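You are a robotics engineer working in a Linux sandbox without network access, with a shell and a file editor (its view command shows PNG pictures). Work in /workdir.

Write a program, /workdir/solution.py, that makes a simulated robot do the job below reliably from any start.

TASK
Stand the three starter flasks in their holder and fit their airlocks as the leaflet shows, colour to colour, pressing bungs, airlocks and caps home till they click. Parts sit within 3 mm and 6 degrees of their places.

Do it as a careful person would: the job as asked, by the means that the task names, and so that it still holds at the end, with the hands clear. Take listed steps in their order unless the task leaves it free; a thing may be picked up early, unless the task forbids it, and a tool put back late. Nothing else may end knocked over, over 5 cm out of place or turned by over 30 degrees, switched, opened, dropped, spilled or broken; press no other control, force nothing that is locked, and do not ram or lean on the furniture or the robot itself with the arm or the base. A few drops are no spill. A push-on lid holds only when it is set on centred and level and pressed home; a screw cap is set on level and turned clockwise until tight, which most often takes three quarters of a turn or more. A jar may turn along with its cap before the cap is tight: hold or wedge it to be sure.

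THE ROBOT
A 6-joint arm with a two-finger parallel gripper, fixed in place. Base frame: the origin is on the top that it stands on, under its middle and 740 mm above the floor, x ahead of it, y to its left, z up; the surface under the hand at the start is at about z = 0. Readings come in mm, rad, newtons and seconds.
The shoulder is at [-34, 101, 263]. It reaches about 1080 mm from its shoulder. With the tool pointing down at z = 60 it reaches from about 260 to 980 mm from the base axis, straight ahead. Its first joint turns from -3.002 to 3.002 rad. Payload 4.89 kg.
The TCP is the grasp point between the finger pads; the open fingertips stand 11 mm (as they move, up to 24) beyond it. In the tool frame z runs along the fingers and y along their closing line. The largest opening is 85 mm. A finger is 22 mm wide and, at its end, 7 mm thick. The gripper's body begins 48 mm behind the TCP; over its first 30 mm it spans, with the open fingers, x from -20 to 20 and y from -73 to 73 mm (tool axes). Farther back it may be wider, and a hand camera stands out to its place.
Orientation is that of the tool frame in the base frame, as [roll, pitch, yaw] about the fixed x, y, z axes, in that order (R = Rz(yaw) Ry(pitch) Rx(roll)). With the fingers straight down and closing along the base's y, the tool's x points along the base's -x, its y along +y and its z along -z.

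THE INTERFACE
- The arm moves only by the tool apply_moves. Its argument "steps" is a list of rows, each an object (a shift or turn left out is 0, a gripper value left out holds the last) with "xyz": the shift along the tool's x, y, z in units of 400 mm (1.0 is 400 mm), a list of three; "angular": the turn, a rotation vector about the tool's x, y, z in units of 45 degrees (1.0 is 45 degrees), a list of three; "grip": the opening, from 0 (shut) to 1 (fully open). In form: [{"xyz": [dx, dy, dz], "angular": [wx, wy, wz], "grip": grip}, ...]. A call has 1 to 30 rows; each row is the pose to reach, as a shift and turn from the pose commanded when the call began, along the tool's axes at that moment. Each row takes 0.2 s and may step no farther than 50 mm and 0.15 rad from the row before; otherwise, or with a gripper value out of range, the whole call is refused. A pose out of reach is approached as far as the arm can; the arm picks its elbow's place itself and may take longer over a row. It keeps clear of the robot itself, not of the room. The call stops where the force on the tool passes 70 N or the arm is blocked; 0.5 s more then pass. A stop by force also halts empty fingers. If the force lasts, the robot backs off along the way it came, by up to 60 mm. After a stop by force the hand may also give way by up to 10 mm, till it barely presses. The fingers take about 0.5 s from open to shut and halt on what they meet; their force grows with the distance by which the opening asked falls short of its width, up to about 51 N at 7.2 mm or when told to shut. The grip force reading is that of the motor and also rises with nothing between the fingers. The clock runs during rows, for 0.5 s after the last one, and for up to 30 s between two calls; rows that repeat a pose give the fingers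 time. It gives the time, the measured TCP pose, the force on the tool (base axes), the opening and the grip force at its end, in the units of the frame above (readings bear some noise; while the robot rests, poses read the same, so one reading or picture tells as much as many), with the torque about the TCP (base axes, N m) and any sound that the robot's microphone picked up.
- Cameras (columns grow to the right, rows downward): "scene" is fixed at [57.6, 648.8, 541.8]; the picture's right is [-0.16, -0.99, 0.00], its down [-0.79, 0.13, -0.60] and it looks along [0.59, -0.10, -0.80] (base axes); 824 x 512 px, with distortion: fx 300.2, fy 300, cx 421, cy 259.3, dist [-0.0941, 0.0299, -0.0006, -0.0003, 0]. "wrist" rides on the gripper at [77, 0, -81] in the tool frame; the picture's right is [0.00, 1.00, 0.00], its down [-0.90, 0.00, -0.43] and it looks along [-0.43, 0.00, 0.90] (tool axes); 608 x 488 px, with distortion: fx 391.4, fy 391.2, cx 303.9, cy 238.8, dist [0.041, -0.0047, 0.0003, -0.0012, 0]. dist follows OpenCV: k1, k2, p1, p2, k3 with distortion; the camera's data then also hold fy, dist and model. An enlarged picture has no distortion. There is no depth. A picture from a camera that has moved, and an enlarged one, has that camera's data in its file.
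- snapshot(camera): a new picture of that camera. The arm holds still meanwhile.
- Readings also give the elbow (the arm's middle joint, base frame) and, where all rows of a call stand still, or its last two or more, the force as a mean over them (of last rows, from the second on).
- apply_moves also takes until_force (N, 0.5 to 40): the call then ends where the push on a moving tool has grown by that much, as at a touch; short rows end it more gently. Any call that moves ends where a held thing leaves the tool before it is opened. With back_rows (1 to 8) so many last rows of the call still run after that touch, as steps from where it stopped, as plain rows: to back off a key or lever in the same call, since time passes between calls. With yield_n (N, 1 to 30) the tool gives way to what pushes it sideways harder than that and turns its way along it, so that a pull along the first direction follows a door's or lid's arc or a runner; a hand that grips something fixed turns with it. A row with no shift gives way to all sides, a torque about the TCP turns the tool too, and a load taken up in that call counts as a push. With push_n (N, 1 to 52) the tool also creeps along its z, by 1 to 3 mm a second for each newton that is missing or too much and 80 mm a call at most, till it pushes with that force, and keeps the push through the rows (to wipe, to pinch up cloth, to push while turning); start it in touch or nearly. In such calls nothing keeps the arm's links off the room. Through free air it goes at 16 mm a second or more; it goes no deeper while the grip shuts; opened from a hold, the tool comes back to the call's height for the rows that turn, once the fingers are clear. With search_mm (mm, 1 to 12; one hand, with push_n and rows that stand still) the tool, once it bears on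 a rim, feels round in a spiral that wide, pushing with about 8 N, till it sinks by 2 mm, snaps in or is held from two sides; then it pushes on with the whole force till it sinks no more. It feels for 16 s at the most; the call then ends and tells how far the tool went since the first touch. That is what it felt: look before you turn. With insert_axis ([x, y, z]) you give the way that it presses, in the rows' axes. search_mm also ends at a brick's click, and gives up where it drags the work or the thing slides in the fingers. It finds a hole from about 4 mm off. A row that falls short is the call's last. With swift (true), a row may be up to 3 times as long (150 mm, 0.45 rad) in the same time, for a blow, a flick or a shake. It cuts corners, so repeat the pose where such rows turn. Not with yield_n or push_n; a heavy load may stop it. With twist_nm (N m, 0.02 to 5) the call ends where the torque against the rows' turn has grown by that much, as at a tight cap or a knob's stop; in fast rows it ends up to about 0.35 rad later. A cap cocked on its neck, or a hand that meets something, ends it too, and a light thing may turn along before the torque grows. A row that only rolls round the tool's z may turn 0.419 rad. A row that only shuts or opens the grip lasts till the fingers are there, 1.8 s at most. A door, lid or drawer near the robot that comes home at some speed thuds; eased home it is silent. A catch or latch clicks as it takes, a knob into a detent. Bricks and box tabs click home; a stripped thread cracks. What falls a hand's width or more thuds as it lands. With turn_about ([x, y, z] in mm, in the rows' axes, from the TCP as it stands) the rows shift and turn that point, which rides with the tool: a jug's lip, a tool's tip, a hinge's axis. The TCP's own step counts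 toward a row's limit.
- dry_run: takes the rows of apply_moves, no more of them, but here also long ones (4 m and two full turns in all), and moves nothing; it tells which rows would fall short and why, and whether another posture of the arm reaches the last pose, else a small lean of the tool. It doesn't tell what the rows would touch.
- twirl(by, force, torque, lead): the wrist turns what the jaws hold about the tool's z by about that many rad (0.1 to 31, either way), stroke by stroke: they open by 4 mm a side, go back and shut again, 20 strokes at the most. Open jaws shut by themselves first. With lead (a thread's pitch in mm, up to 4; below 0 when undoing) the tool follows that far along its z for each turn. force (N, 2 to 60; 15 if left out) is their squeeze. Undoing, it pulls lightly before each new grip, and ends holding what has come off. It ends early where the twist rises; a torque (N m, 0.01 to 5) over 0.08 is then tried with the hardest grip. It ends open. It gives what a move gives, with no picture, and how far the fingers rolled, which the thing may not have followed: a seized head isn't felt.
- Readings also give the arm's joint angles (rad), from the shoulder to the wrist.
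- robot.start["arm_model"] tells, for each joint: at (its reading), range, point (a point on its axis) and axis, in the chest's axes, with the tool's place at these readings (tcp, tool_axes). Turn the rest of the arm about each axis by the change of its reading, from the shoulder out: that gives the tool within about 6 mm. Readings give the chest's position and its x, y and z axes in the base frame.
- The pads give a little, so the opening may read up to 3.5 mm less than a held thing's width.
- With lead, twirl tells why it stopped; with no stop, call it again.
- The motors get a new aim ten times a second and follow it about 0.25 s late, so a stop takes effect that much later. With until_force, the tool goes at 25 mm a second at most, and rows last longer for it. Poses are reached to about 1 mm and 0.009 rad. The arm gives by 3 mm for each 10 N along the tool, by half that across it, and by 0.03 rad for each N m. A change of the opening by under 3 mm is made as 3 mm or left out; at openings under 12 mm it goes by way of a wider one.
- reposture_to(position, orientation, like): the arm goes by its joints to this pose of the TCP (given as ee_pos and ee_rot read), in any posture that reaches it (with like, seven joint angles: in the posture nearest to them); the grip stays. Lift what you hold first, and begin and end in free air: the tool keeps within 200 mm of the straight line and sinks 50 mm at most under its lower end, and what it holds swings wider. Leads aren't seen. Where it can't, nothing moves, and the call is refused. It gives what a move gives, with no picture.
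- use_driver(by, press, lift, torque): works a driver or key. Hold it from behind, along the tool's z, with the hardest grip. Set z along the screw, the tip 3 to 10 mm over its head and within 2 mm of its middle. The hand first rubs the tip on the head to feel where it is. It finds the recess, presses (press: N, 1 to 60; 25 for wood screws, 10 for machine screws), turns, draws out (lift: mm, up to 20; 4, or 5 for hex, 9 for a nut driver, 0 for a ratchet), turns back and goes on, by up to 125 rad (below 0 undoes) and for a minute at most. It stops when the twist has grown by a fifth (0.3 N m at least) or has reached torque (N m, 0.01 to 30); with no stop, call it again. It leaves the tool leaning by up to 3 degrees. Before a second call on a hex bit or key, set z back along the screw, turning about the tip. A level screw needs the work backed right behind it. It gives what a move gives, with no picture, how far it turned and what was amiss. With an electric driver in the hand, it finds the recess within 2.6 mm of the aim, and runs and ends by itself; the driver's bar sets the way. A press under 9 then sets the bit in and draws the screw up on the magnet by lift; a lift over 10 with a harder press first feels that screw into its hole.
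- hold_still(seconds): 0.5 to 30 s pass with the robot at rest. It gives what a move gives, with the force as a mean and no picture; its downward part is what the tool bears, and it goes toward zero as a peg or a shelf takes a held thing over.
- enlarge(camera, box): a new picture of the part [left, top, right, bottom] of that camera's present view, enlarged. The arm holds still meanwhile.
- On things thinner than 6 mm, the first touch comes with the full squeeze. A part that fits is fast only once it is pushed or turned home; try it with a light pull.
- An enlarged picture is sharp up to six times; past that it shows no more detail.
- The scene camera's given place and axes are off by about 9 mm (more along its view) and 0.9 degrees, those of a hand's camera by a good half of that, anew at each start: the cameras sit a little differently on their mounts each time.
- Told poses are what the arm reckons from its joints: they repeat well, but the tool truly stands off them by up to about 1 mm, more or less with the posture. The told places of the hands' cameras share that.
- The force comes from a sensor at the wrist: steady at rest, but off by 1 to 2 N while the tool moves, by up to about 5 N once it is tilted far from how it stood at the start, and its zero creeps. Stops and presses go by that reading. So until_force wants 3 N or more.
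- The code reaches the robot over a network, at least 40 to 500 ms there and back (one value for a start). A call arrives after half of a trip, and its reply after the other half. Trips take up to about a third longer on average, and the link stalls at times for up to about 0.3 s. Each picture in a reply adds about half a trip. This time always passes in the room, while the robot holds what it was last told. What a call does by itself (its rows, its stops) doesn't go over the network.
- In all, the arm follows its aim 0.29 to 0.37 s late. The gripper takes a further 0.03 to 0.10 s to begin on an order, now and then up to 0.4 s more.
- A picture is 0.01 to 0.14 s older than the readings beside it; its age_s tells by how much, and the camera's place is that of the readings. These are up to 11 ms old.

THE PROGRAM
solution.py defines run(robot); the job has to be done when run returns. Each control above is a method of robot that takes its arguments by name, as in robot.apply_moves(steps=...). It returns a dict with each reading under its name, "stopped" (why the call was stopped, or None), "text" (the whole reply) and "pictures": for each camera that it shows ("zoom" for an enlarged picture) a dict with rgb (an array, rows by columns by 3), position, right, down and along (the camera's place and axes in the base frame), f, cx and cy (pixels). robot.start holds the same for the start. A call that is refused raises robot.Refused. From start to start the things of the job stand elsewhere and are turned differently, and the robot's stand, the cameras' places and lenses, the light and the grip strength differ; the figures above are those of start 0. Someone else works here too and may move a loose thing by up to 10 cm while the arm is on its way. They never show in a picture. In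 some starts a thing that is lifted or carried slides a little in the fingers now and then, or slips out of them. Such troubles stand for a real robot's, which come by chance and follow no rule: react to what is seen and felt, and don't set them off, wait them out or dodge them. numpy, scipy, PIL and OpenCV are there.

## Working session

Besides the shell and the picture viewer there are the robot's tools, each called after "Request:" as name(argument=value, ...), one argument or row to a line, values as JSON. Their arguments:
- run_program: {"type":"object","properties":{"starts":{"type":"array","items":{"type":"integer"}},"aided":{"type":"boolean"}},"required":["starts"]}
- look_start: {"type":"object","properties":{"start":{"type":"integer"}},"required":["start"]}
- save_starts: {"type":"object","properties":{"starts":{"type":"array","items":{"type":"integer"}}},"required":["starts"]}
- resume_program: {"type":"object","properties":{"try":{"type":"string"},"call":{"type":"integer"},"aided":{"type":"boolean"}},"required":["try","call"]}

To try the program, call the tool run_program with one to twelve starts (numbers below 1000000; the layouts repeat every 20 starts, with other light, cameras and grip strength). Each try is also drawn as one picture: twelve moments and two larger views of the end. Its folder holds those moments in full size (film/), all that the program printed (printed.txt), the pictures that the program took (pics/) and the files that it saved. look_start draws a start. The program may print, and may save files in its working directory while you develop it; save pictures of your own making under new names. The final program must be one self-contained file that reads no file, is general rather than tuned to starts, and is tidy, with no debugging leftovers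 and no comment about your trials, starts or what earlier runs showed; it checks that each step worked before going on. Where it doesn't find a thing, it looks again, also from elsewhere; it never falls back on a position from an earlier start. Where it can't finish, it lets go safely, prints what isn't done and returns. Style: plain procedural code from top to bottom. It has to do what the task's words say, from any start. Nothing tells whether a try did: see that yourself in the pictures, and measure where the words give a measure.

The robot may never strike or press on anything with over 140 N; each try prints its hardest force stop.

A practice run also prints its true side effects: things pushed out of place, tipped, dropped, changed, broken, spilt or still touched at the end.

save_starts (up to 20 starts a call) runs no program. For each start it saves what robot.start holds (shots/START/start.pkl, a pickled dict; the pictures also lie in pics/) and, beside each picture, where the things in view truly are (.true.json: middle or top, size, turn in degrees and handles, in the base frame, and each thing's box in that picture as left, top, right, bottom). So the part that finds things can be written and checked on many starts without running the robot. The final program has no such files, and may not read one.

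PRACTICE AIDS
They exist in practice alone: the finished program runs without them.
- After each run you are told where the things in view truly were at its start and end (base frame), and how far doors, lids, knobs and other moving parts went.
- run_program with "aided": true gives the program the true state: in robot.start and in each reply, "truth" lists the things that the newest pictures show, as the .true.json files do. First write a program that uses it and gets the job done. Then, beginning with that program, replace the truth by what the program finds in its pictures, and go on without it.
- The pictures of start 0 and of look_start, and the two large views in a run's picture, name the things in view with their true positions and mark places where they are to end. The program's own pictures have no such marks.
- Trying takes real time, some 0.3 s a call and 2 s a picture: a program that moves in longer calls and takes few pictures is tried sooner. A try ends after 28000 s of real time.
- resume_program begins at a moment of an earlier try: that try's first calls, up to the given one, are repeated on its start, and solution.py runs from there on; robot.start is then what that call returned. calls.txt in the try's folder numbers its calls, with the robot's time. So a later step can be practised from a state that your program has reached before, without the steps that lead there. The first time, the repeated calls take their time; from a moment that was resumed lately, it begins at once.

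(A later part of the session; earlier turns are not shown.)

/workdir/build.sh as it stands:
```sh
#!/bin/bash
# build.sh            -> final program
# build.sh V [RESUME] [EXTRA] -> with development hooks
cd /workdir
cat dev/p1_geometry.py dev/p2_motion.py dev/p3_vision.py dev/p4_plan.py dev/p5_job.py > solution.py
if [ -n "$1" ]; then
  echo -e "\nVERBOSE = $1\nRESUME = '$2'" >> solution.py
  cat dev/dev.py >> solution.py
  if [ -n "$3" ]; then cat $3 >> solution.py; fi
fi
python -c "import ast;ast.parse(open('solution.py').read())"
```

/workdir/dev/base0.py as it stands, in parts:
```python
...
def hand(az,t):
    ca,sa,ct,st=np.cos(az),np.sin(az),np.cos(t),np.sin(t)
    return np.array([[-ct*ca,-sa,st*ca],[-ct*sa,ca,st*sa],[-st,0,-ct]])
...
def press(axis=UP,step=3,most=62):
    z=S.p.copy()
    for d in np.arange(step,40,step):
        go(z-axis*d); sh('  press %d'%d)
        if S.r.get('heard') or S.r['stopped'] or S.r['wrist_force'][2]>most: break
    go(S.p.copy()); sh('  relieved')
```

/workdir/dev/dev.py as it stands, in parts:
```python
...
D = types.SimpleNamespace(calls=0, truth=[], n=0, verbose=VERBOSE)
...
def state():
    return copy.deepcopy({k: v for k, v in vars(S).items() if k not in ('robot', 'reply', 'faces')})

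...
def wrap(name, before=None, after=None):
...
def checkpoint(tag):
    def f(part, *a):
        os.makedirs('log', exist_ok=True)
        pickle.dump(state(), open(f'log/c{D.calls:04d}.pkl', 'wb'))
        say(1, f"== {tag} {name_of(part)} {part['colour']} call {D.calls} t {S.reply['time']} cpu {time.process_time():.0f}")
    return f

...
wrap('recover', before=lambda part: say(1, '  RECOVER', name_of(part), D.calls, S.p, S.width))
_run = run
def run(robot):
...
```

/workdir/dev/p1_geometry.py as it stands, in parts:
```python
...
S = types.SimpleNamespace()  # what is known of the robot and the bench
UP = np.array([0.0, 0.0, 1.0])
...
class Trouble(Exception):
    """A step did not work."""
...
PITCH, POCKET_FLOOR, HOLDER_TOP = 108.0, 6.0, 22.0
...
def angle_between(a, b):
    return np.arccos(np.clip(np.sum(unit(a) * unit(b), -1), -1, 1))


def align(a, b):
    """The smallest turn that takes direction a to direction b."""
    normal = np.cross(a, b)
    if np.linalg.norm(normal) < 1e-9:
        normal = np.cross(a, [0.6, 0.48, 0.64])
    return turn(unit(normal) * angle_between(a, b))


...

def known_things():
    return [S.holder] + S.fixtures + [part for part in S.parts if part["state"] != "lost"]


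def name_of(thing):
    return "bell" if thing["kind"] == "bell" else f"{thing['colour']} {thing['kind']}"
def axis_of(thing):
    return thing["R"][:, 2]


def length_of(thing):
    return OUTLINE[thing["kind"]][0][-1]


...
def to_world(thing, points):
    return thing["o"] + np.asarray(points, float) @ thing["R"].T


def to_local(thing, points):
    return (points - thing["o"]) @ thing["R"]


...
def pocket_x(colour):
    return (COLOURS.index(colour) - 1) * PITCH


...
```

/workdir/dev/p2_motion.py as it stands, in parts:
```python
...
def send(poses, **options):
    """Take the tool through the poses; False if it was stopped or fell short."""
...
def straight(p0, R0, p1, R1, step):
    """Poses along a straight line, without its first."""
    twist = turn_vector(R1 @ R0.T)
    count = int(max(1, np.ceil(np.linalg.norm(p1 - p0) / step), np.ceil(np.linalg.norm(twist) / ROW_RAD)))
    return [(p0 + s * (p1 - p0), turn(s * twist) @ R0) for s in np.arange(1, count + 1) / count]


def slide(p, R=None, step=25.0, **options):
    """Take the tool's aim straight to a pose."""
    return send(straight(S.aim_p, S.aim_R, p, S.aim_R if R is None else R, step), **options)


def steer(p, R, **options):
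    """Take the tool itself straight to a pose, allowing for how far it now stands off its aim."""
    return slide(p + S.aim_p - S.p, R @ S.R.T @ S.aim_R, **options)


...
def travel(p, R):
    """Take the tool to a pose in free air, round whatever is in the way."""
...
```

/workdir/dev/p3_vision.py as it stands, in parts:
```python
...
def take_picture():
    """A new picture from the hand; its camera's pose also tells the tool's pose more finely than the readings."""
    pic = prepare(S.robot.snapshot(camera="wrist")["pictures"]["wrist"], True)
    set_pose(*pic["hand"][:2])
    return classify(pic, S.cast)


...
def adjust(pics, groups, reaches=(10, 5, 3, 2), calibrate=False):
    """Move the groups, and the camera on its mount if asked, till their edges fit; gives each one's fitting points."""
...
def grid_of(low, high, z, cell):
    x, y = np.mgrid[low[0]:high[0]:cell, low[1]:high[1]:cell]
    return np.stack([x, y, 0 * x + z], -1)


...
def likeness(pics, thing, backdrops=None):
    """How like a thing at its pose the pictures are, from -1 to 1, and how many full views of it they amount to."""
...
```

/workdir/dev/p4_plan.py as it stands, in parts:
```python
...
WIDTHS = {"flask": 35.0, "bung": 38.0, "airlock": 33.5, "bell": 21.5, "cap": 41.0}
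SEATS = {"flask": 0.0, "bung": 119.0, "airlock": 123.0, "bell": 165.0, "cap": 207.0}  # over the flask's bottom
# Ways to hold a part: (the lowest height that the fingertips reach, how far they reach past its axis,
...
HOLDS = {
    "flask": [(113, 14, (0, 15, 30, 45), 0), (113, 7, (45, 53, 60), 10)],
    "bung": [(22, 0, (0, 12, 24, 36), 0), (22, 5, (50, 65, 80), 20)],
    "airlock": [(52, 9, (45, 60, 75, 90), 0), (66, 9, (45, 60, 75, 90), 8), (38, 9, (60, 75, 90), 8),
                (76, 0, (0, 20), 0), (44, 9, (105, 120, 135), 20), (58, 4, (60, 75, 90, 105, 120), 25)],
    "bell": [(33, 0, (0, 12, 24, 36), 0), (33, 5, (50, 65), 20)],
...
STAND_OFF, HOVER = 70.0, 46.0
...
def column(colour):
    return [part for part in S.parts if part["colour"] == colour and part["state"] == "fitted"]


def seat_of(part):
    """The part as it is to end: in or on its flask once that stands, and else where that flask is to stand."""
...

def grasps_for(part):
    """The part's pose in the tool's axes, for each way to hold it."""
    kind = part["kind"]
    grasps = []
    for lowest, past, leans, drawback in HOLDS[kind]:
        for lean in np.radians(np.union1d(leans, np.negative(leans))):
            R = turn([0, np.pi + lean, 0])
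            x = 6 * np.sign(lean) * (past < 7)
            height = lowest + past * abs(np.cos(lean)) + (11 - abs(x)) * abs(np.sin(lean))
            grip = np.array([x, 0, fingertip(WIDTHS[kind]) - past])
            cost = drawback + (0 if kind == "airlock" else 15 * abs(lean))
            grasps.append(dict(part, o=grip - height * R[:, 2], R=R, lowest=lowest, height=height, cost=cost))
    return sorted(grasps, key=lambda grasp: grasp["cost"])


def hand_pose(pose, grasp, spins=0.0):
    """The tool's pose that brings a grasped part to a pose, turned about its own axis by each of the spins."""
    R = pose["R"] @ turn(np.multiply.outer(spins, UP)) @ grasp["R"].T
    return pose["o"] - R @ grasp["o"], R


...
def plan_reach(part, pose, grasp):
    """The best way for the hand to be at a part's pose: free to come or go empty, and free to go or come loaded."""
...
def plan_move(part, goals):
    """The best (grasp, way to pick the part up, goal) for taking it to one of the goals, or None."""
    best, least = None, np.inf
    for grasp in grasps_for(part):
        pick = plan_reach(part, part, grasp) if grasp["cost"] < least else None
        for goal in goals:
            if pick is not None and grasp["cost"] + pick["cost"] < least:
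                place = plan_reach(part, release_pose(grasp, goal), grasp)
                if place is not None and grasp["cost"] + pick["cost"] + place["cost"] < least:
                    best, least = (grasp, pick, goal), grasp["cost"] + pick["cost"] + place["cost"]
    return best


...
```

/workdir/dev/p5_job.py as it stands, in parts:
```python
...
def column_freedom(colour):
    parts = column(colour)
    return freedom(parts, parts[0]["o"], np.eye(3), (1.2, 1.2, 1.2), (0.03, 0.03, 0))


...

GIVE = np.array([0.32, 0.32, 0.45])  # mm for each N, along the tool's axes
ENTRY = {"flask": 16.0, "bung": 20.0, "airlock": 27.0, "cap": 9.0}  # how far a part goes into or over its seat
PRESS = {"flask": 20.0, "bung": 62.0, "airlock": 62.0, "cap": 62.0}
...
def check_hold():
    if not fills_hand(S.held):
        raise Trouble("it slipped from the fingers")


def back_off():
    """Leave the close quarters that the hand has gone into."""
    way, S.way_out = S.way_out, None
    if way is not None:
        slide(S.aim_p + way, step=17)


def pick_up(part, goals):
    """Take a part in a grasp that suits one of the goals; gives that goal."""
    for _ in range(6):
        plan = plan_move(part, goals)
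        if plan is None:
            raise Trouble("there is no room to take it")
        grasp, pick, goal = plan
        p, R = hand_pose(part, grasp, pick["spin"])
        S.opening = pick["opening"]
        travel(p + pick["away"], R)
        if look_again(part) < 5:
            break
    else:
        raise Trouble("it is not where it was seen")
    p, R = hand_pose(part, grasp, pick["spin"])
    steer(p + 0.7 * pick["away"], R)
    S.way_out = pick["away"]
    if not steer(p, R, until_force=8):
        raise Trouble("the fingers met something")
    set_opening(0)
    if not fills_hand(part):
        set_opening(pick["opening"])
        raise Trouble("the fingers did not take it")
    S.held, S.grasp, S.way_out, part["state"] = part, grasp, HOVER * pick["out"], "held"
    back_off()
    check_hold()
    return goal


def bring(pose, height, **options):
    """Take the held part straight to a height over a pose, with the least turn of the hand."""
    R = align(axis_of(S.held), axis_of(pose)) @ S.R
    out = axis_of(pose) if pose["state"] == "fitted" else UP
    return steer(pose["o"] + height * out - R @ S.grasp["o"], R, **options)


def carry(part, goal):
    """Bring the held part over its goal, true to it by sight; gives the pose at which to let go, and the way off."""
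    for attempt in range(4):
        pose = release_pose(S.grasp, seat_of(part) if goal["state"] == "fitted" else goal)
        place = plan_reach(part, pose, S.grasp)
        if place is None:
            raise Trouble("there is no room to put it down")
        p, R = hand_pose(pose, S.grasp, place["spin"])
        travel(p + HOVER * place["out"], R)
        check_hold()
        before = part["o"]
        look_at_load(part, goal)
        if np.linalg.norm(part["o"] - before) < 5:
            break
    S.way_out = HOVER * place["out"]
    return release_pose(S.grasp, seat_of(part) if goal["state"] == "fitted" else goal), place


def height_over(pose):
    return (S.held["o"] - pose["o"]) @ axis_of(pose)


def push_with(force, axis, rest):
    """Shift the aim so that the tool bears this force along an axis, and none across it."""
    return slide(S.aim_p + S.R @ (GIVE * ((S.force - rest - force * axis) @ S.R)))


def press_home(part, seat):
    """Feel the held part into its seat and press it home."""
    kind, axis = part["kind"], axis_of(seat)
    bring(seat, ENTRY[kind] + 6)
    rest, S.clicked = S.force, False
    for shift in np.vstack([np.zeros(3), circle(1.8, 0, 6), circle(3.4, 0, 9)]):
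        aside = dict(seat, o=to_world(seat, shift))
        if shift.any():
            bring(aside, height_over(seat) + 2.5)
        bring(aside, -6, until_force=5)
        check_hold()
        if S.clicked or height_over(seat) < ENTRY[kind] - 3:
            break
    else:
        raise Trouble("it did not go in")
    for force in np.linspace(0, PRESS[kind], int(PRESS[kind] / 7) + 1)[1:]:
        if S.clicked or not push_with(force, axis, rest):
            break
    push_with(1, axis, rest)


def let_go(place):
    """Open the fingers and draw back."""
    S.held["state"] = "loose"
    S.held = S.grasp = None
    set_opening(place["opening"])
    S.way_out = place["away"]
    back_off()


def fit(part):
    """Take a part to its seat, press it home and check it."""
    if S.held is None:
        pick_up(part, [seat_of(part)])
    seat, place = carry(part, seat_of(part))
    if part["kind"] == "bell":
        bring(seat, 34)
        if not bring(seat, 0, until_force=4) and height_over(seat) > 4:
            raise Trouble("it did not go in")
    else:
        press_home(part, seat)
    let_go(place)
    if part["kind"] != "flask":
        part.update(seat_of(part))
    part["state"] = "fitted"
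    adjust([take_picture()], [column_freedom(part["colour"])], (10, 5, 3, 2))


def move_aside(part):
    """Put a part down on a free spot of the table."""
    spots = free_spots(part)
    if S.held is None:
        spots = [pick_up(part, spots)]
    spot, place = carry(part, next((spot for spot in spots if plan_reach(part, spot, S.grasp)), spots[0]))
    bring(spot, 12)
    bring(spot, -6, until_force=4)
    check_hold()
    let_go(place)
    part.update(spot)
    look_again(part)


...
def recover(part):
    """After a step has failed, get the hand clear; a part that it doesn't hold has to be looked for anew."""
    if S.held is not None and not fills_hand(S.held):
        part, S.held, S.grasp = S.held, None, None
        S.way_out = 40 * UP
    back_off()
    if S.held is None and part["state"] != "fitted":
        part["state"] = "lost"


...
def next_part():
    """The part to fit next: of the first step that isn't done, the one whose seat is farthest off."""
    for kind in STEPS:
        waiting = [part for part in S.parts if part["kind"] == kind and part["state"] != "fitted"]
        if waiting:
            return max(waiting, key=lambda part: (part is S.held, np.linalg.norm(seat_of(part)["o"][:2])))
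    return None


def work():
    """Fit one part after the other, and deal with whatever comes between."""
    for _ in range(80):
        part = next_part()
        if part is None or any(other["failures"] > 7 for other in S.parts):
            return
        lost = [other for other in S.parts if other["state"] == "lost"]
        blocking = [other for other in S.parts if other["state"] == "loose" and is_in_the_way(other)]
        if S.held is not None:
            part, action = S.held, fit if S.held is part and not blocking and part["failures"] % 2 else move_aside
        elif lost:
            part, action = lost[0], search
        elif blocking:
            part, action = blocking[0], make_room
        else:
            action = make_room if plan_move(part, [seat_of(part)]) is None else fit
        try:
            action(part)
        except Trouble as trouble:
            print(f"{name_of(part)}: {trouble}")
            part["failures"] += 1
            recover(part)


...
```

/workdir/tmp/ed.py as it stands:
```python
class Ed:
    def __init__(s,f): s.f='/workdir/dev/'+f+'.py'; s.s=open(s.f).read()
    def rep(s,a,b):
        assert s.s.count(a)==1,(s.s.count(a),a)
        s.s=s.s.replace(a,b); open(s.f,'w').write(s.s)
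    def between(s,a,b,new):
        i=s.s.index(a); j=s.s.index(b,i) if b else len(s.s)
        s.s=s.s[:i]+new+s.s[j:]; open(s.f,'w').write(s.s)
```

```bash
cd /workdir && cat > /tmp/e.py <<'EOF'
exec(open('/workdir/tmp/ed.py').read())
e=Ed('p1_geometry')
e.rep('''def known_things():
    return [S.holder] + S.fixtures + [part for part in S.parts if part["state"] != "lost"]
''','''def known_things():
    """All things whose place is known, but for the bells that are inside their airlocks."""
    return [S.holder] + S.fixtures + [part for part in S.parts if part["state"] != "lost"
                                      and (part["kind"], part["state"]) != ("bell", "fitted")]
''')
e=Ed('p4_plan')
e.rep('''"bung": 119.0, "airlock": 123.0, "bell": 165.0, "cap": 207.0}''','''"bung": 120.0, "airlock": 124.0, "bell": 158.0, "cap": 209.0}''')
e.rep('''    return [part for part in S.parts if part["colour"] == colour and part["state"] == "fitted"]''',
'''    return [thing for thing in known_things() if thing["colour"] == colour and thing["state"] == "fitted"]''')
e.rep('''def grasps_for(part):
    """The part's pose in the tool's axes, for each way to hold it."""
    kind = part["kind"]
    grasps = []
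    for lowest, past, leans, drawback in HOLDS[kind]:''','''def grasps_for(part, holds):
    """The part's pose in the tool's axes, for each way to hold it."""
    kind = part["kind"]
    grasps = []
    for lowest, past, leans, drawback in holds:''')
e.rep('for grasp in grasps_for(part):','for grasp in grasps_for(part, HOLDS[part["kind"]]):')
e=Ed('p5_job')
e.rep('(1.2, 1.2, 1.2), (0.03, 0.03, 0))','(1.0, 1.0, 0.25), (0.03, 0.03, 0))')
e.rep('GIVE = np.array([0.32, 0.32, 0.45])','GIVE = np.array([0.2, 0.2, 0.4])')
e.rep('steer(p + 0.7 * pick["away"], R)','steer(p + 0.5 * pick["away"], R, step=18)')
e.between('def bring(','def carry(','''def bring(pose, *heights, **options):
    """Take the held part straight to one height over a pose after the other, with the least turn of the hand."""
    R = align(axis_of(S.held), axis_of(pose)) @ S.R
    out = axis_of(pose) if pose["state"] == "fitted" else UP
    poses = [(S.aim_p, S.aim_R)]
    for height in heights:
        p = pose["o"] + height * out - R @ S.grasp["o"]
        poses += straight(*poses[-1], p + S.aim_p - S.p, R @ S.R.T @ S.aim_R, 20)
    return send(poses[1:], **options)


''')
e.between('def press_home(','def let_go(','''def press(most, axis, rest):
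    """Press along an axis, harder step by step, till it clicks or the force is reached; then ease off."""
    for force in np.linspace(0, most, round(most / 8) + 1)[1:]:
        if S.clicked or not push_with(force, axis, rest):
            break
    push_with(1, axis, rest)


def feel_in(part, seat):
    """Lower the held part into its seat. Where it meets the rim, try the likeliest spot that is left."""
    entry = ENTRY[part["kind"]]
    spots = grid_of((-4.5, -4.5), (4.6, 4.6), 0, 0.3).reshape(-1, 3)
    chances = np.exp(-np.linalg.norm(spots, axis=1) / 1.2)
    nearby = np.exp(-(np.linalg.norm(spots[:, None] - spots, axis=-1) / 0.9) ** 4)
    for _ in range(25):
        spot = dict(seat, o=to_world(seat, spots[np.argmax(nearby @ chances)]))
        bring(spot, height_over(seat) + 1.5, height_over(seat) + 1, -6, until_force=5)
        check_hold()
        if S.clicked or height_over(seat) < entry - 3:
            return
        if height_over(seat) > entry + 5:
            break
        chances *= 1 - 0.9 * nearby[np.linalg.norm(spots - to_local(seat, part["o"]), axis=1).argmin()]
    raise Trouble("it did not go in")


''')
e.between('def fit(','def move_aside(','''def check_column(part):
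    """See that a part stands where it belongs, on a flask that stands in its pocket."""
    part["state"] = "fitted"
    pics, parts = [take_picture()], column(part["colour"])
    adjust(pics, [column_freedom(part["colour"])], (10, 5, 3, 2))
    off = to_local(S.holder, parts[0]["o"]) - (pocket_x(part["colour"]), 0, POCKET_FLOOR)
    fit, amount = likeness(pics, parts[-1])
    if part["kind"] == "flask" and (np.linalg.norm(off) > 5 or angle_between(axis_of(part), UP) > 0.1):
        part["state"] = "loose"
        raise Trouble("it does not stand well in its pocket")
    if amount > 0.3 and fit < 0:
        part["state"] = "loose"
        raise Trouble("it is not to be seen in its place")


def fit(part):
    """Take a part to its seat, press it home and check it."""
    kind = part["kind"]
    if S.held is None:
        pick_up(part, [seat_of(part)])
    seat, place = carry(part, seat_of(part))
    bring(seat, ENTRY[kind] + 5)
    rest, S.clicked = S.force, False
    if kind == "bell":
        bring(seat, ENTRY[kind] + 4, 0, until_force=4)
    elif kind == "flask":
        bring(seat, ENTRY[kind] + 4, -6, until_force=5)
    else:
        feel_in(part, seat)
    if kind != "bell":
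        press(PRESS[kind], axis_of(seat), rest)
    check_hold()
    if kind in ("flask", "bell") and height_over(seat) > 3:
        raise Trouble("it did not go in")
    let_go(place)
    if kind != "flask":
        part.update(seat_of(part), state="seated")
    if kind in ("flask", "bell") or S.clicked:
        check_column(part)


def press_down(part):
    """Press a part that rests on its seat home with the fingertips."""
    seat = seat_of(part)
    pushes = grasps_for(part, [(length_of(part), 0, (0, 12, 24, 36, 48), 0)])
    ways = [(push, way) for push in pushes if (way := plan_reach(part, seat, push))]
    if not ways:
        raise Trouble("there is no room to press it")
    push, way = min(ways, key=lambda pair: pair[0]["cost"] + pair[1]["cost"])
    p, R = hand_pose(seat, push, way["spin"])
    S.opening = 25.0
    travel(p + HOVER * axis_of(seat), R)
    rest, S.clicked, S.way_out = S.force, False, way["away"]
    steer(p - 5 * axis_of(seat), R, until_force=5)
    press(PRESS[part["kind"]], axis_of(seat), rest)
    slide(S.aim_p + 6 * axis_of(seat))
    back_off()
    if not S.clicked:
        raise Trouble("it did not click")
    part.update(seat)
    check_column(part)


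''')
e.rep('"airlock": 27.0, "cap": 9.0}','"airlock": 28.0, "bell": 31.0, "cap": 9.0}')
e.rep('''        elif blocking:
''','''        elif part["state"] == "seated":
            action = press_down
        elif blocking:
''')
e.rep('''key=lambda part: (part is S.held, np''','''key=lambda part: (part["state"] in ("held", "seated"), np''')
e.rep('''    if S.held is None and part["state"] != "fitted":''','''    if S.held is None and part["state"] not in ("seated", "fitted"):''')
e=Ed('dev')
e.rep("_run = run","wrap('press_down', before=checkpoint('press'))\n_run = run")
EOF
python /tmp/e.py
cat > dev/x_survey.py <<'EOF'

def work():
    pickle.dump((state(), D.truth), open('survey.pkl', 'wb'))
EOF
./build.sh 1 "" dev/x_survey.py
```

```text
(no output)
```

Request:
run_program(
  starts=[21,22,23],
  aided=true,
)

```text
start 21: the program ran to its end; ended at 30 s after 19 calls; force stops 0; side effects: none; picture: runs/034_start21/film.png
truly, at the start (base frame, mm): red taped flask middle [1093.0, -148.0, 70.0], turned -129.0 degrees; white airlock bell middle [798.0, -151.0, 21.0], turned -102.0 degrees; yellow taped flask middle [945.0, -374.0, 70.0], turned -95.0 degrees; white airlock bell middle [573.0, -144.0, 21.0], turned -166.0 degrees; blue taped flask middle [771.0, -21.0, 70.0], turned 78.0 degrees; white airlock bell middle [709.0, -391.0, 21.0], turned 94.0 degrees; red bung middle [398.0, -164.0, 16.0], turned -30.0 degrees; red banded airlock middle [497.0, -213.0, 17.0], turned 162.0 degrees; red dust cap middle [397.0, -265.0, 6.0], turned 17.0 degrees; yellow bung middle [648.0, -366.0, 16.0], turned -7.0 degrees; yellow banded airlock middle [805.0, -349.0, 22.0], turned -48.0 degrees; yellow dust cap middle [654.0, -120.0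, 6.0], turned 107.0 degrees; blue bung middle [547.0, -526.0, 16.0], turned -122.0 degrees; blue banded airlock middle [521.0, -318.0, 17.0], turned 95.0 degrees; blue dust cap middle [407.0, -347.0, 6.0], turned 23.0 degrees
truly, at the end (base frame, mm): red taped flask middle [1093.0, -148.0, 70.0], turned -129.0 degrees; white airlock bell middle [798.0, -151.0, 21.0], turned -102.0 degrees; yellow taped flask middle [945.0, -374.0, 70.0], turned -95.0 degrees; white airlock bell middle [573.0, -144.0, 21.0], turned -166.0 degrees; blue taped flask middle [771.0, -21.0, 70.0], turned 78.0 degrees; white airlock bell middle [709.0, -391.0, 21.0], turned 94.0 degrees; red bung middle [398.0, -164.0, 16.0], turned -30.0 degrees; red banded airlock middle [497.0, -213.0, 17.0], turned 162.0 degrees; red dust cap middle [397.0, -265.0, 6.0], turned 17.0 degrees; yellow bung middle [648.0, -366.0, 16.0], turned -7.0 degrees; yellow banded airlock middle [805.0, -349.0, 22.0], turned -48.0 degrees; yellow dust cap middle [654.0, -120.0, 6.0], turned 107.0 degrees; blue bung middle [547.0, -526.0, 16.0], turned -122.0 degrees; blue banded airlock middle [521.0, -318.0, 17.0], turned 95.0 degrees; blue dust cap middle [407.0, -347.0, 6.0], turned 23.0 degrees; airlock leaflet middle [846.0, -572.0, 133.0], turned 171.0 degrees
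survey [ 759.8 -258.3   -0. ] [-3.8  2.5 -2.9] [ 0.2  0.5 -0.1] ['leaflet', 'stand'] lost []

start 22: the program ran to its end; ended at 68 s after 29 calls; force stops 0; side effects: none; picture: runs/034_start22/film.png
truly, at the start (base frame, mm): red taped flask middle [479.0, -273.0, 70.0], turned -174.0 degrees; white airlock bell middle [843.0, -72.0, 21.0], turned -59.0 degrees; yellow taped flask middle [281.0, -335.0, 70.0], turned 48.0 degrees; white airlock bell middle [486.0, 51.0, 21.0], turned 51.0 degrees; blue taped flask middle [125.0, -193.0, 71.0], turned 178.0 degrees; white airlock bell middle [743.0, -227.0, 21.0], turned 36.0 degrees; red bung middle [576.0, -8.0, 16.0], turned -129.0 degrees; red banded airlock middle [725.0, -70.0, 17.0], turned 72.0 degrees; red dust cap middle [812.0, -300.0, 6.0], turned 62.0 degrees; yellow bung middle [723.0, -140.0, 16.0], turned -32.0 degrees; yellow banded airlock middle [363.0, -172.0, 35.0], turned 76.0 degrees; yellow dust cap middle [723.0, 105.0, 6.0], turned -17.0 degrees; blue bung middle [612.0, -312.0, 16.0], turned -106.0 degrees; blue banded airlock middle [476.0, -24.0, 17.0], turned -6.0 degrees; blue dust cap middle [828.0, -217.0, 6.0], turned -151.0 degrees; airlock leaflet middle [429.0, 191.0, 133.0], turned 0.0 degrees
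truly, at the end (base frame, mm): red taped flask middle [479.0, -273.0, 70.0], turned -174.0 degrees; white airlock bell middle [843.0, -72.0, 21.0], turned -59.0 degrees; yellow taped flask middle [281.0, -335.0, 70.0], turned 48.0 degrees; white airlock bell middle [486.0, 51.0, 21.0], turned 51.0 degrees; blue taped flask middle [125.0, -193.0, 71.0], turned 178.0 degrees; white airlock bell middle [743.0, -227.0, 21.0], turned 36.0 degrees; red bung middle [576.0, -8.0, 16.0], turned -129.0 degrees; red banded airlock middle [725.0, -70.0, 17.0], turned 72.0 degrees; red dust cap middle [812.0, -300.0, 6.0], turned 62.0 degrees; yellow bung middle [723.0, -140.0, 16.0], turned -32.0 degrees; yellow banded airlock middle [363.0, -172.0, 35.0], turned 76.0 degrees; yellow dust cap middle [723.0, 105.0, 6.0], turned -17.0 degrees; blue bung middle [612.0, -312.0, 16.0], turned -106.0 degrees; blue banded airlock middle [476.0, -24.0, 17.0], turned -6.0 degrees; blue dust cap middle [828.0, -217.0, 6.0], turned -151.0 degrees; airlock stand middle [745.0, 22.0, 18.0], turned 0.0 degrees
survey [ 439.  -143.3   -0. ] [-6.   3.5  3.6] [-0.5  0.3  0.7] ['leaflet', 'stand'] lost ['blue flask']

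start 23: the program ran to its end; ended at 32 s after 19 calls; force stops 0; side effects: none; picture: runs/034_start23/film.png
truly, at the start (base frame, mm): red taped flask middle [322.0, 475.0, 70.0], turned -90.0 degrees; white airlock bell middle [324.0, 753.0, 21.0], turned 43.0 degrees; yellow taped flask middle [42.0, 406.0, 70.0], turned 128.0 degrees; white airlock bell middle [95.0, 698.0, 21.0], turned 109.0 degrees; blue taped flask middle [75.0, 220.0, 70.0], turned -52.0 degrees; white airlock bell middle [342.0, 707.0, 21.0], turned -31.0 degrees; red bung middle [134.0, 807.0, 16.0], turned -111.0 degrees; red banded airlock middle [-160.0, 856.0, 17.0], turned 125.0 degrees; red dust cap middle [84.0, 532.0, 6.0], turned 19.0 degrees; yellow bung middle [237.0, 810.0, 16.0], turned 20.0 degrees; yellow banded airlock middle [-12.0, 569.0, 17.0], turned 172.0 degrees; yellow dust cap middle [368.0, 625.0, 6.0], turned 26.0 degrees; blue bung middle [149.0, 720.0, 16.0], turned -104.0 degrees; blue banded airlock middle [193.0, 609.0, 25.0], turned -94.0 degrees; blue dust cap middle [110.0, 879.0, 6.0], turned 166.0 degrees
truly, at the end (base frame, mm): red taped flask middle [322.0, 475.0, 70.0], turned -90.0 degrees; white airlock bell middle [324.0, 753.0, 21.0], turned 43.0 degrees; yellow taped flask middle [42.0, 406.0, 70.0], turned 128.0 degrees; white airlock bell middle [95.0, 698.0, 21.0], turned 109.0 degrees; blue taped flask middle [75.0, 220.0, 70.0], turned -52.0 degrees; white airlock bell middle [342.0, 707.0, 21.0], turned -31.0 degrees; red bung middle [134.0, 807.0, 16.0], turned -111.0 degrees; red banded airlock middle [-160.0, 856.0, 17.0], turned 125.0 degrees; red dust cap middle [84.0, 532.0, 6.0], turned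 19.0 degrees; yellow bung middle [237.0, 810.0, 16.0], turned 20.0 degrees; yellow banded airlock middle [-12.0, 569.0, 17.0], turned 172.0 degrees; yellow dust cap middle [368.0, 625.0, 6.0], turned 26.0 degrees; blue bung middle [149.0, 720.0, 16.0], turned -104.0 degrees; blue banded airlock middle [193.0, 609.0, 25.0], turned -94.0 degrees; blue dust cap middle [110.0, 879.0, 6.0], turned 166.0 degrees; airlock stand middle [28.0, 795.0, 18.0], turned 90.0 degrees
survey [193.3 489.7  -0. ] [ 1.1 -2.5 11.1] [-0.3 -0.2 -0. ] ['leaflet', 'stand'] lost []
```

Request:
run_program(
  starts=[24,25,26],
  aided=true,
)

```text
start 24: the program ran to its end; ended at 33 s after 19 calls; force stops 0; side effects: none; picture: runs/035_start24/film.png
truly, at the start (base frame, mm): red taped flask middle [1006.0, -309.0, 70.0], turned -111.0 degrees; white airlock bell middle [372.0, -313.0, 21.0], turned -36.0 degrees; yellow taped flask middle [838.0, -378.0, 70.0], turned -21.0 degrees; white airlock bell middle [405.0, -500.0, 21.0], turned 10.0 degrees; blue taped flask middle [1009.0, -155.0, 70.0], turned -78.0 degrees; white airlock bell middle [573.0, -280.0, 21.0], turned -109.0 degrees; red bung middle [526.0, -82.0, 16.0], turned 104.0 degrees; red banded airlock middle [471.0, -206.0, 17.0], turned 95.0 degrees; red dust cap middle [479.0, -286.0, 6.0], turned 59.0 degrees; yellow bung middle [733.0, -380.0, 16.0], turned -132.0 degrees; yellow banded airlock middle [659.0, -248.0, 25.0], turned -127.0 degrees; yellow dust cap middle [635.0, -88.0, 6.0], turned 29.0 degrees; blue bung middle [724.0, -70.0, 16.0], turned -85.0 degrees; blue banded airlock middle [448.0, -367.0, 17.0], turned -107.0 degrees; blue dust cap middle [391.0, -573.0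, 6.0], turned 86.0 degrees; grain hopper middle [215.0, -322.0, 50.0], turned -90.0 degrees
truly, at the end (base frame, mm): red taped flask middle [1006.0, -309.0, 70.0], turned -111.0 degrees; white airlock bell middle [372.0, -313.0, 21.0], turned -36.0 degrees; yellow taped flask middle [838.0, -378.0, 70.0], turned -21.0 degrees; white airlock bell middle [405.0, -500.0, 21.0], turned 10.0 degrees; blue taped flask middle [1009.0, -155.0, 70.0], turned -78.0 degrees; white airlock bell middle [573.0, -280.0, 21.0], turned -109.0 degrees; red bung middle [526.0, -82.0, 16.0], turned 104.0 degrees; red banded airlock middle [471.0, -206.0, 17.0], turned 95.0 degrees; red dust cap middle [479.0, -286.0, 6.0], turned 59.0 degrees; yellow bung middle [733.0, -380.0, 16.0], turned -132.0 degrees; yellow banded airlock middle [659.0, -248.0, 25.0], turned -127.0 degrees; yellow dust cap middle [635.0, -88.0, 6.0], turned 29.0 degrees; blue bung middle [724.0, -70.0, 16.0], turned -85.0 degrees; blue banded airlock middle [448.0, -367.0, 17.0], turned -107.0 degrees; blue dust cap middle [391.0, -573.0, 6.0], turned 86.0 degrees; airlock leaflet middle [672.0, -591.0, 133.0], turned 180.0 degrees
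survey [ 759.2 -257.5    0. ] [-3.4 -1.  -3.7] [0.2 0.1 0.6] ['leaflet', 'stand'] lost []

start 25: the program ran to its end; ended at 27 s after 19 calls; force stops 0; side effects: none; picture: runs/035_start25/film.png
truly, at the start (base frame, mm): red taped flask middle [297.0, 402.0, 70.0], turned -56.0 degrees; white airlock bell middle [-8.0, 566.0, 21.0], turned -46.0 degrees; yellow taped flask middle [118.0, 262.0, 70.0], turned -157.0 degrees; white airlock bell middle [65.0, 748.0, 21.0], turned 70.0 degrees; blue taped flask middle [-8.0, 421.0, 70.0], turned 117.0 degrees; white airlock bell middle [302.0, 834.0, 21.0], turned -63.0 degrees; red bung middle [29.0, 681.0, 16.0], turned -51.0 degrees; red banded airlock middle [-194.0, 830.0, 17.0], turned 83.0 degrees; red dust cap middle [82.0, 860.0, 6.0], turned 173.0 degrees; yellow bung middle [186.0, 769.0, 16.0], turned 157.0 degrees; yellow banded airlock middle [-87.0, 781.0, 17.0], turned -169.0 degrees; yellow dust cap middle [-49.0, 683.0, 6.0], turned 126.0 degrees; blue bung middle [223.0, 917.0, 16.0], turned 133.0 degrees; blue banded airlock middle [123.0, 881.0, 17.0], turned -139.0 degrees; blue dust cap middle [276.0, 711.0, 6.0], turned 80.0 degrees
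truly, at the end (base frame, mm): red taped flask middle [297.0, 402.0, 70.0], turned -56.0 degrees; white airlock bell middle [-8.0, 566.0, 21.0], turned -46.0 degrees; yellow taped flask middle [118.0, 262.0, 70.0], turned -157.0 degrees; blue taped flask middle [-8.0, 421.0, 70.0], turned 117.0 degrees; white airlock bell middle [302.0, 834.0, 21.0], turned -63.0 degrees; red dust cap middle [82.0, 860.0, 6.0], turned 173.0 degrees; yellow bung middle [186.0, 769.0, 16.0], turned 157.0 degrees; blue bung middle [223.0, 917.0, 16.0], turned 133.0 degrees; blue banded airlock middle [123.0, 881.0, 17.0], turned -139.0 degrees; blue dust cap middle [276.0, 711.0, 6.0], turned 80.0 degrees; airlock stand middle [-22.0, 845.0, 18.0], turned 90.0 degrees; airlock leaflet middle [-195.0, 521.0, 133.0], turned 90.0 degrees
survey [142.7 540.    0. ] [-2.  -1.6  4.7] [ 0.  -0.1 -0.2] ['leaflet', 'stand'] lost []

start 26: the program ran to its end; ended at 27 s after 19 calls; force stops 0; side effects: none; picture: runs/035_start26/film.png
truly, at the start (base frame, mm): red taped flask middle [333.0, 206.0, 70.0], turned 11.0 degrees; white airlock bell middle [-22.0, 423.0, 21.0], turned -48.0 degrees; yellow taped flask middle [24.0, 334.0, 70.0], turned 62.0 degrees; white airlock bell middle [192.0, 873.0, 21.0], turned 149.0 degrees; blue taped flask middle [287.0, 358.0, 70.0], turned -100.0 degrees; white airlock bell middle [35.0, 720.0, 21.0], turned 130.0 degrees; red bung middle [204.0, 798.0, 16.0], turned -149.0 degrees; red banded airlock middle [125.0, 655.0, 26.0], turned -53.0 degrees; red dust cap middle [293.0, 503.0, 6.0], turned -152.0 degrees; yellow bung middle [327.0, 653.0, 16.0], turned 158.0 degrees; yellow banded airlock middle [30.0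, 650.0, 17.0], turned 78.0 degrees; yellow dust cap middle [7.0, 558.0, 6.0], turned 113.0 degrees; blue bung middle [90.0, 796.0, 16.0], turned 156.0 degrees; blue banded airlock middle [-49.0, 657.0, 17.0], turned -154.0 degrees; blue dust cap middle [-98.0, 870.0, 6.0], turned 167.0 degrees
truly, at the end (base frame, mm): red taped flask middle [333.0, 206.0, 70.0], turned 11.0 degrees; white airlock bell middle [-22.0, 423.0, 21.0], turned -48.0 degrees; yellow taped flask middle [24.0, 334.0, 70.0], turned 62.0 degrees; white airlock bell middle [192.0, 873.0, 21.0], turned 149.0 degrees; blue taped flask middle [287.0, 358.0, 70.0], turned -100.0 degrees; white airlock bell middle [35.0, 720.0, 21.0], turned 130.0 degrees; red bung middle [204.0, 798.0, 16.0], turned -149.0 degrees; red banded airlock middle [125.0, 655.0, 26.0], turned -53.0 degrees; red dust cap middle [293.0, 503.0, 6.0], turned -152.0 degrees; yellow bung middle [327.0, 653.0, 16.0], turned 158.0 degrees; yellow banded airlock middle [30.0, 650.0, 17.0], turned 78.0 degrees; yellow dust cap middle [7.0, 558.0, 6.0], turned 113.0 degrees; blue bung middle [90.0, 796.0, 16.0], turned 156.0 degrees; blue banded airlock middle [-49.0, 657.0, 17.0], turned -154.0 degrees; blue dust cap middle [-98.0, 870.0, 6.0], turned 167.0 degrees; airlock stand middle [-22.0, 845.0, 18.0], turned 90.0 degrees
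survey [143.1 539.4  -0. ] [-1.   5.4 -1.7] [ 0.5  0.  -0.1] ['leaflet', 'stand'] lost []
```

```bash
cd /workdir; for d in runs/03[45]*; do echo $d $(stat -c '%y' $d/log/p0003.pkl | cut -c12-19) $(stat -c '%y' $d/survey.pkl | cut -c12-19); done
```

```text
runs/034_start21 13:20:32 13:22:09
runs/034_start22 13:20:34 13:24:33
runs/034_start23 13:20:29 13:22:07
runs/035_start24 13:26:14 13:27:55
runs/035_start25 13:26:07 13:27:41
runs/035_start26 13:26:08 13:27:54
```

```bash
cd /workdir; ls; ls dev tmp runs | head -120; wc -l dev/*.py; cat build.sh
```

```text
build.sh
dev
pics
runs
shots
solution.py
start0
tmp
dev:
base0.py
dev.py
e1.py
e2.py
e3.py
p1_geometry.py
p2_motion.py
p3_vision.py
p4_plan.py
p5_job.py
survey0.py
x_shapes.py
x_survey.py

runs:
002_start1
003_start12
004_start13
007_start8
008_start8
009_start8
010_start8
011_start8
012_start8
013_start8
014_start8
015_start8
016_start8
017_start8
018_start8
019_start8
020_start12
020_start13
020_start5
021_start8
022_start8
023_start8
024_start8
025_start8
026_start8
027_start8
028_start8
029_start8
030_start0
030_start13
030_start18
030_start4
031_start0
032_start0
033_start0
034_start21
034_start22
034_start23
035_start24
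035_start25
035_start26

tmp:
a.png
b.png
ba.py
cal8.npy
cam.py
cmp.py
col.py
ed.py
holders.pkl
lib.py
m0.png
m1.png
m2.png
m3.png
m4.png
mont.py
plate.py
prof.py
rect.py
room.py
seg.py
shape.pkl
shape.py
t1.py
t10.py
t11.py
t12.py
t13.py
t2.py
t3.py
t4.py
t5.py
t6.py
t7.py
t8.py
t9.py
tr.py
w.py
   79 dev/base0.py
   91 dev/dev.py
   20 dev/e1.py
   44 dev/e2.py
   19 dev/e3.py
  267 dev/p1_geometry.py
  171 dev/p2_motion.py
  506 dev/p3_vision.py
  161 dev/p4_plan.py
  387 dev/p5_job.py
   38 dev/survey0.py
   36 dev/x_shapes.py
    3 dev/x_survey.py
 1822 total
#!/bin/bash
# build.sh            -> final program
# build.sh V [RESUME] [EXTRA] -> with development hooks
cd /workdir
cat dev/p1_geometry.py dev/p2_motion.py dev/p3_vision.py dev/p4_plan.py dev/p5_job.py > solution.py
if [ -n "$1" ]; then
  echo -e "\nVERBOSE = $1\nRESUME = '$2'" >> solution.py
  cat dev/dev.py >> solution.py
  if [ -n "$3" ]; then cat $3 >> solution.py; fi
fi
python -c "import ast;ast.parse(open('solution.py').read())"
```

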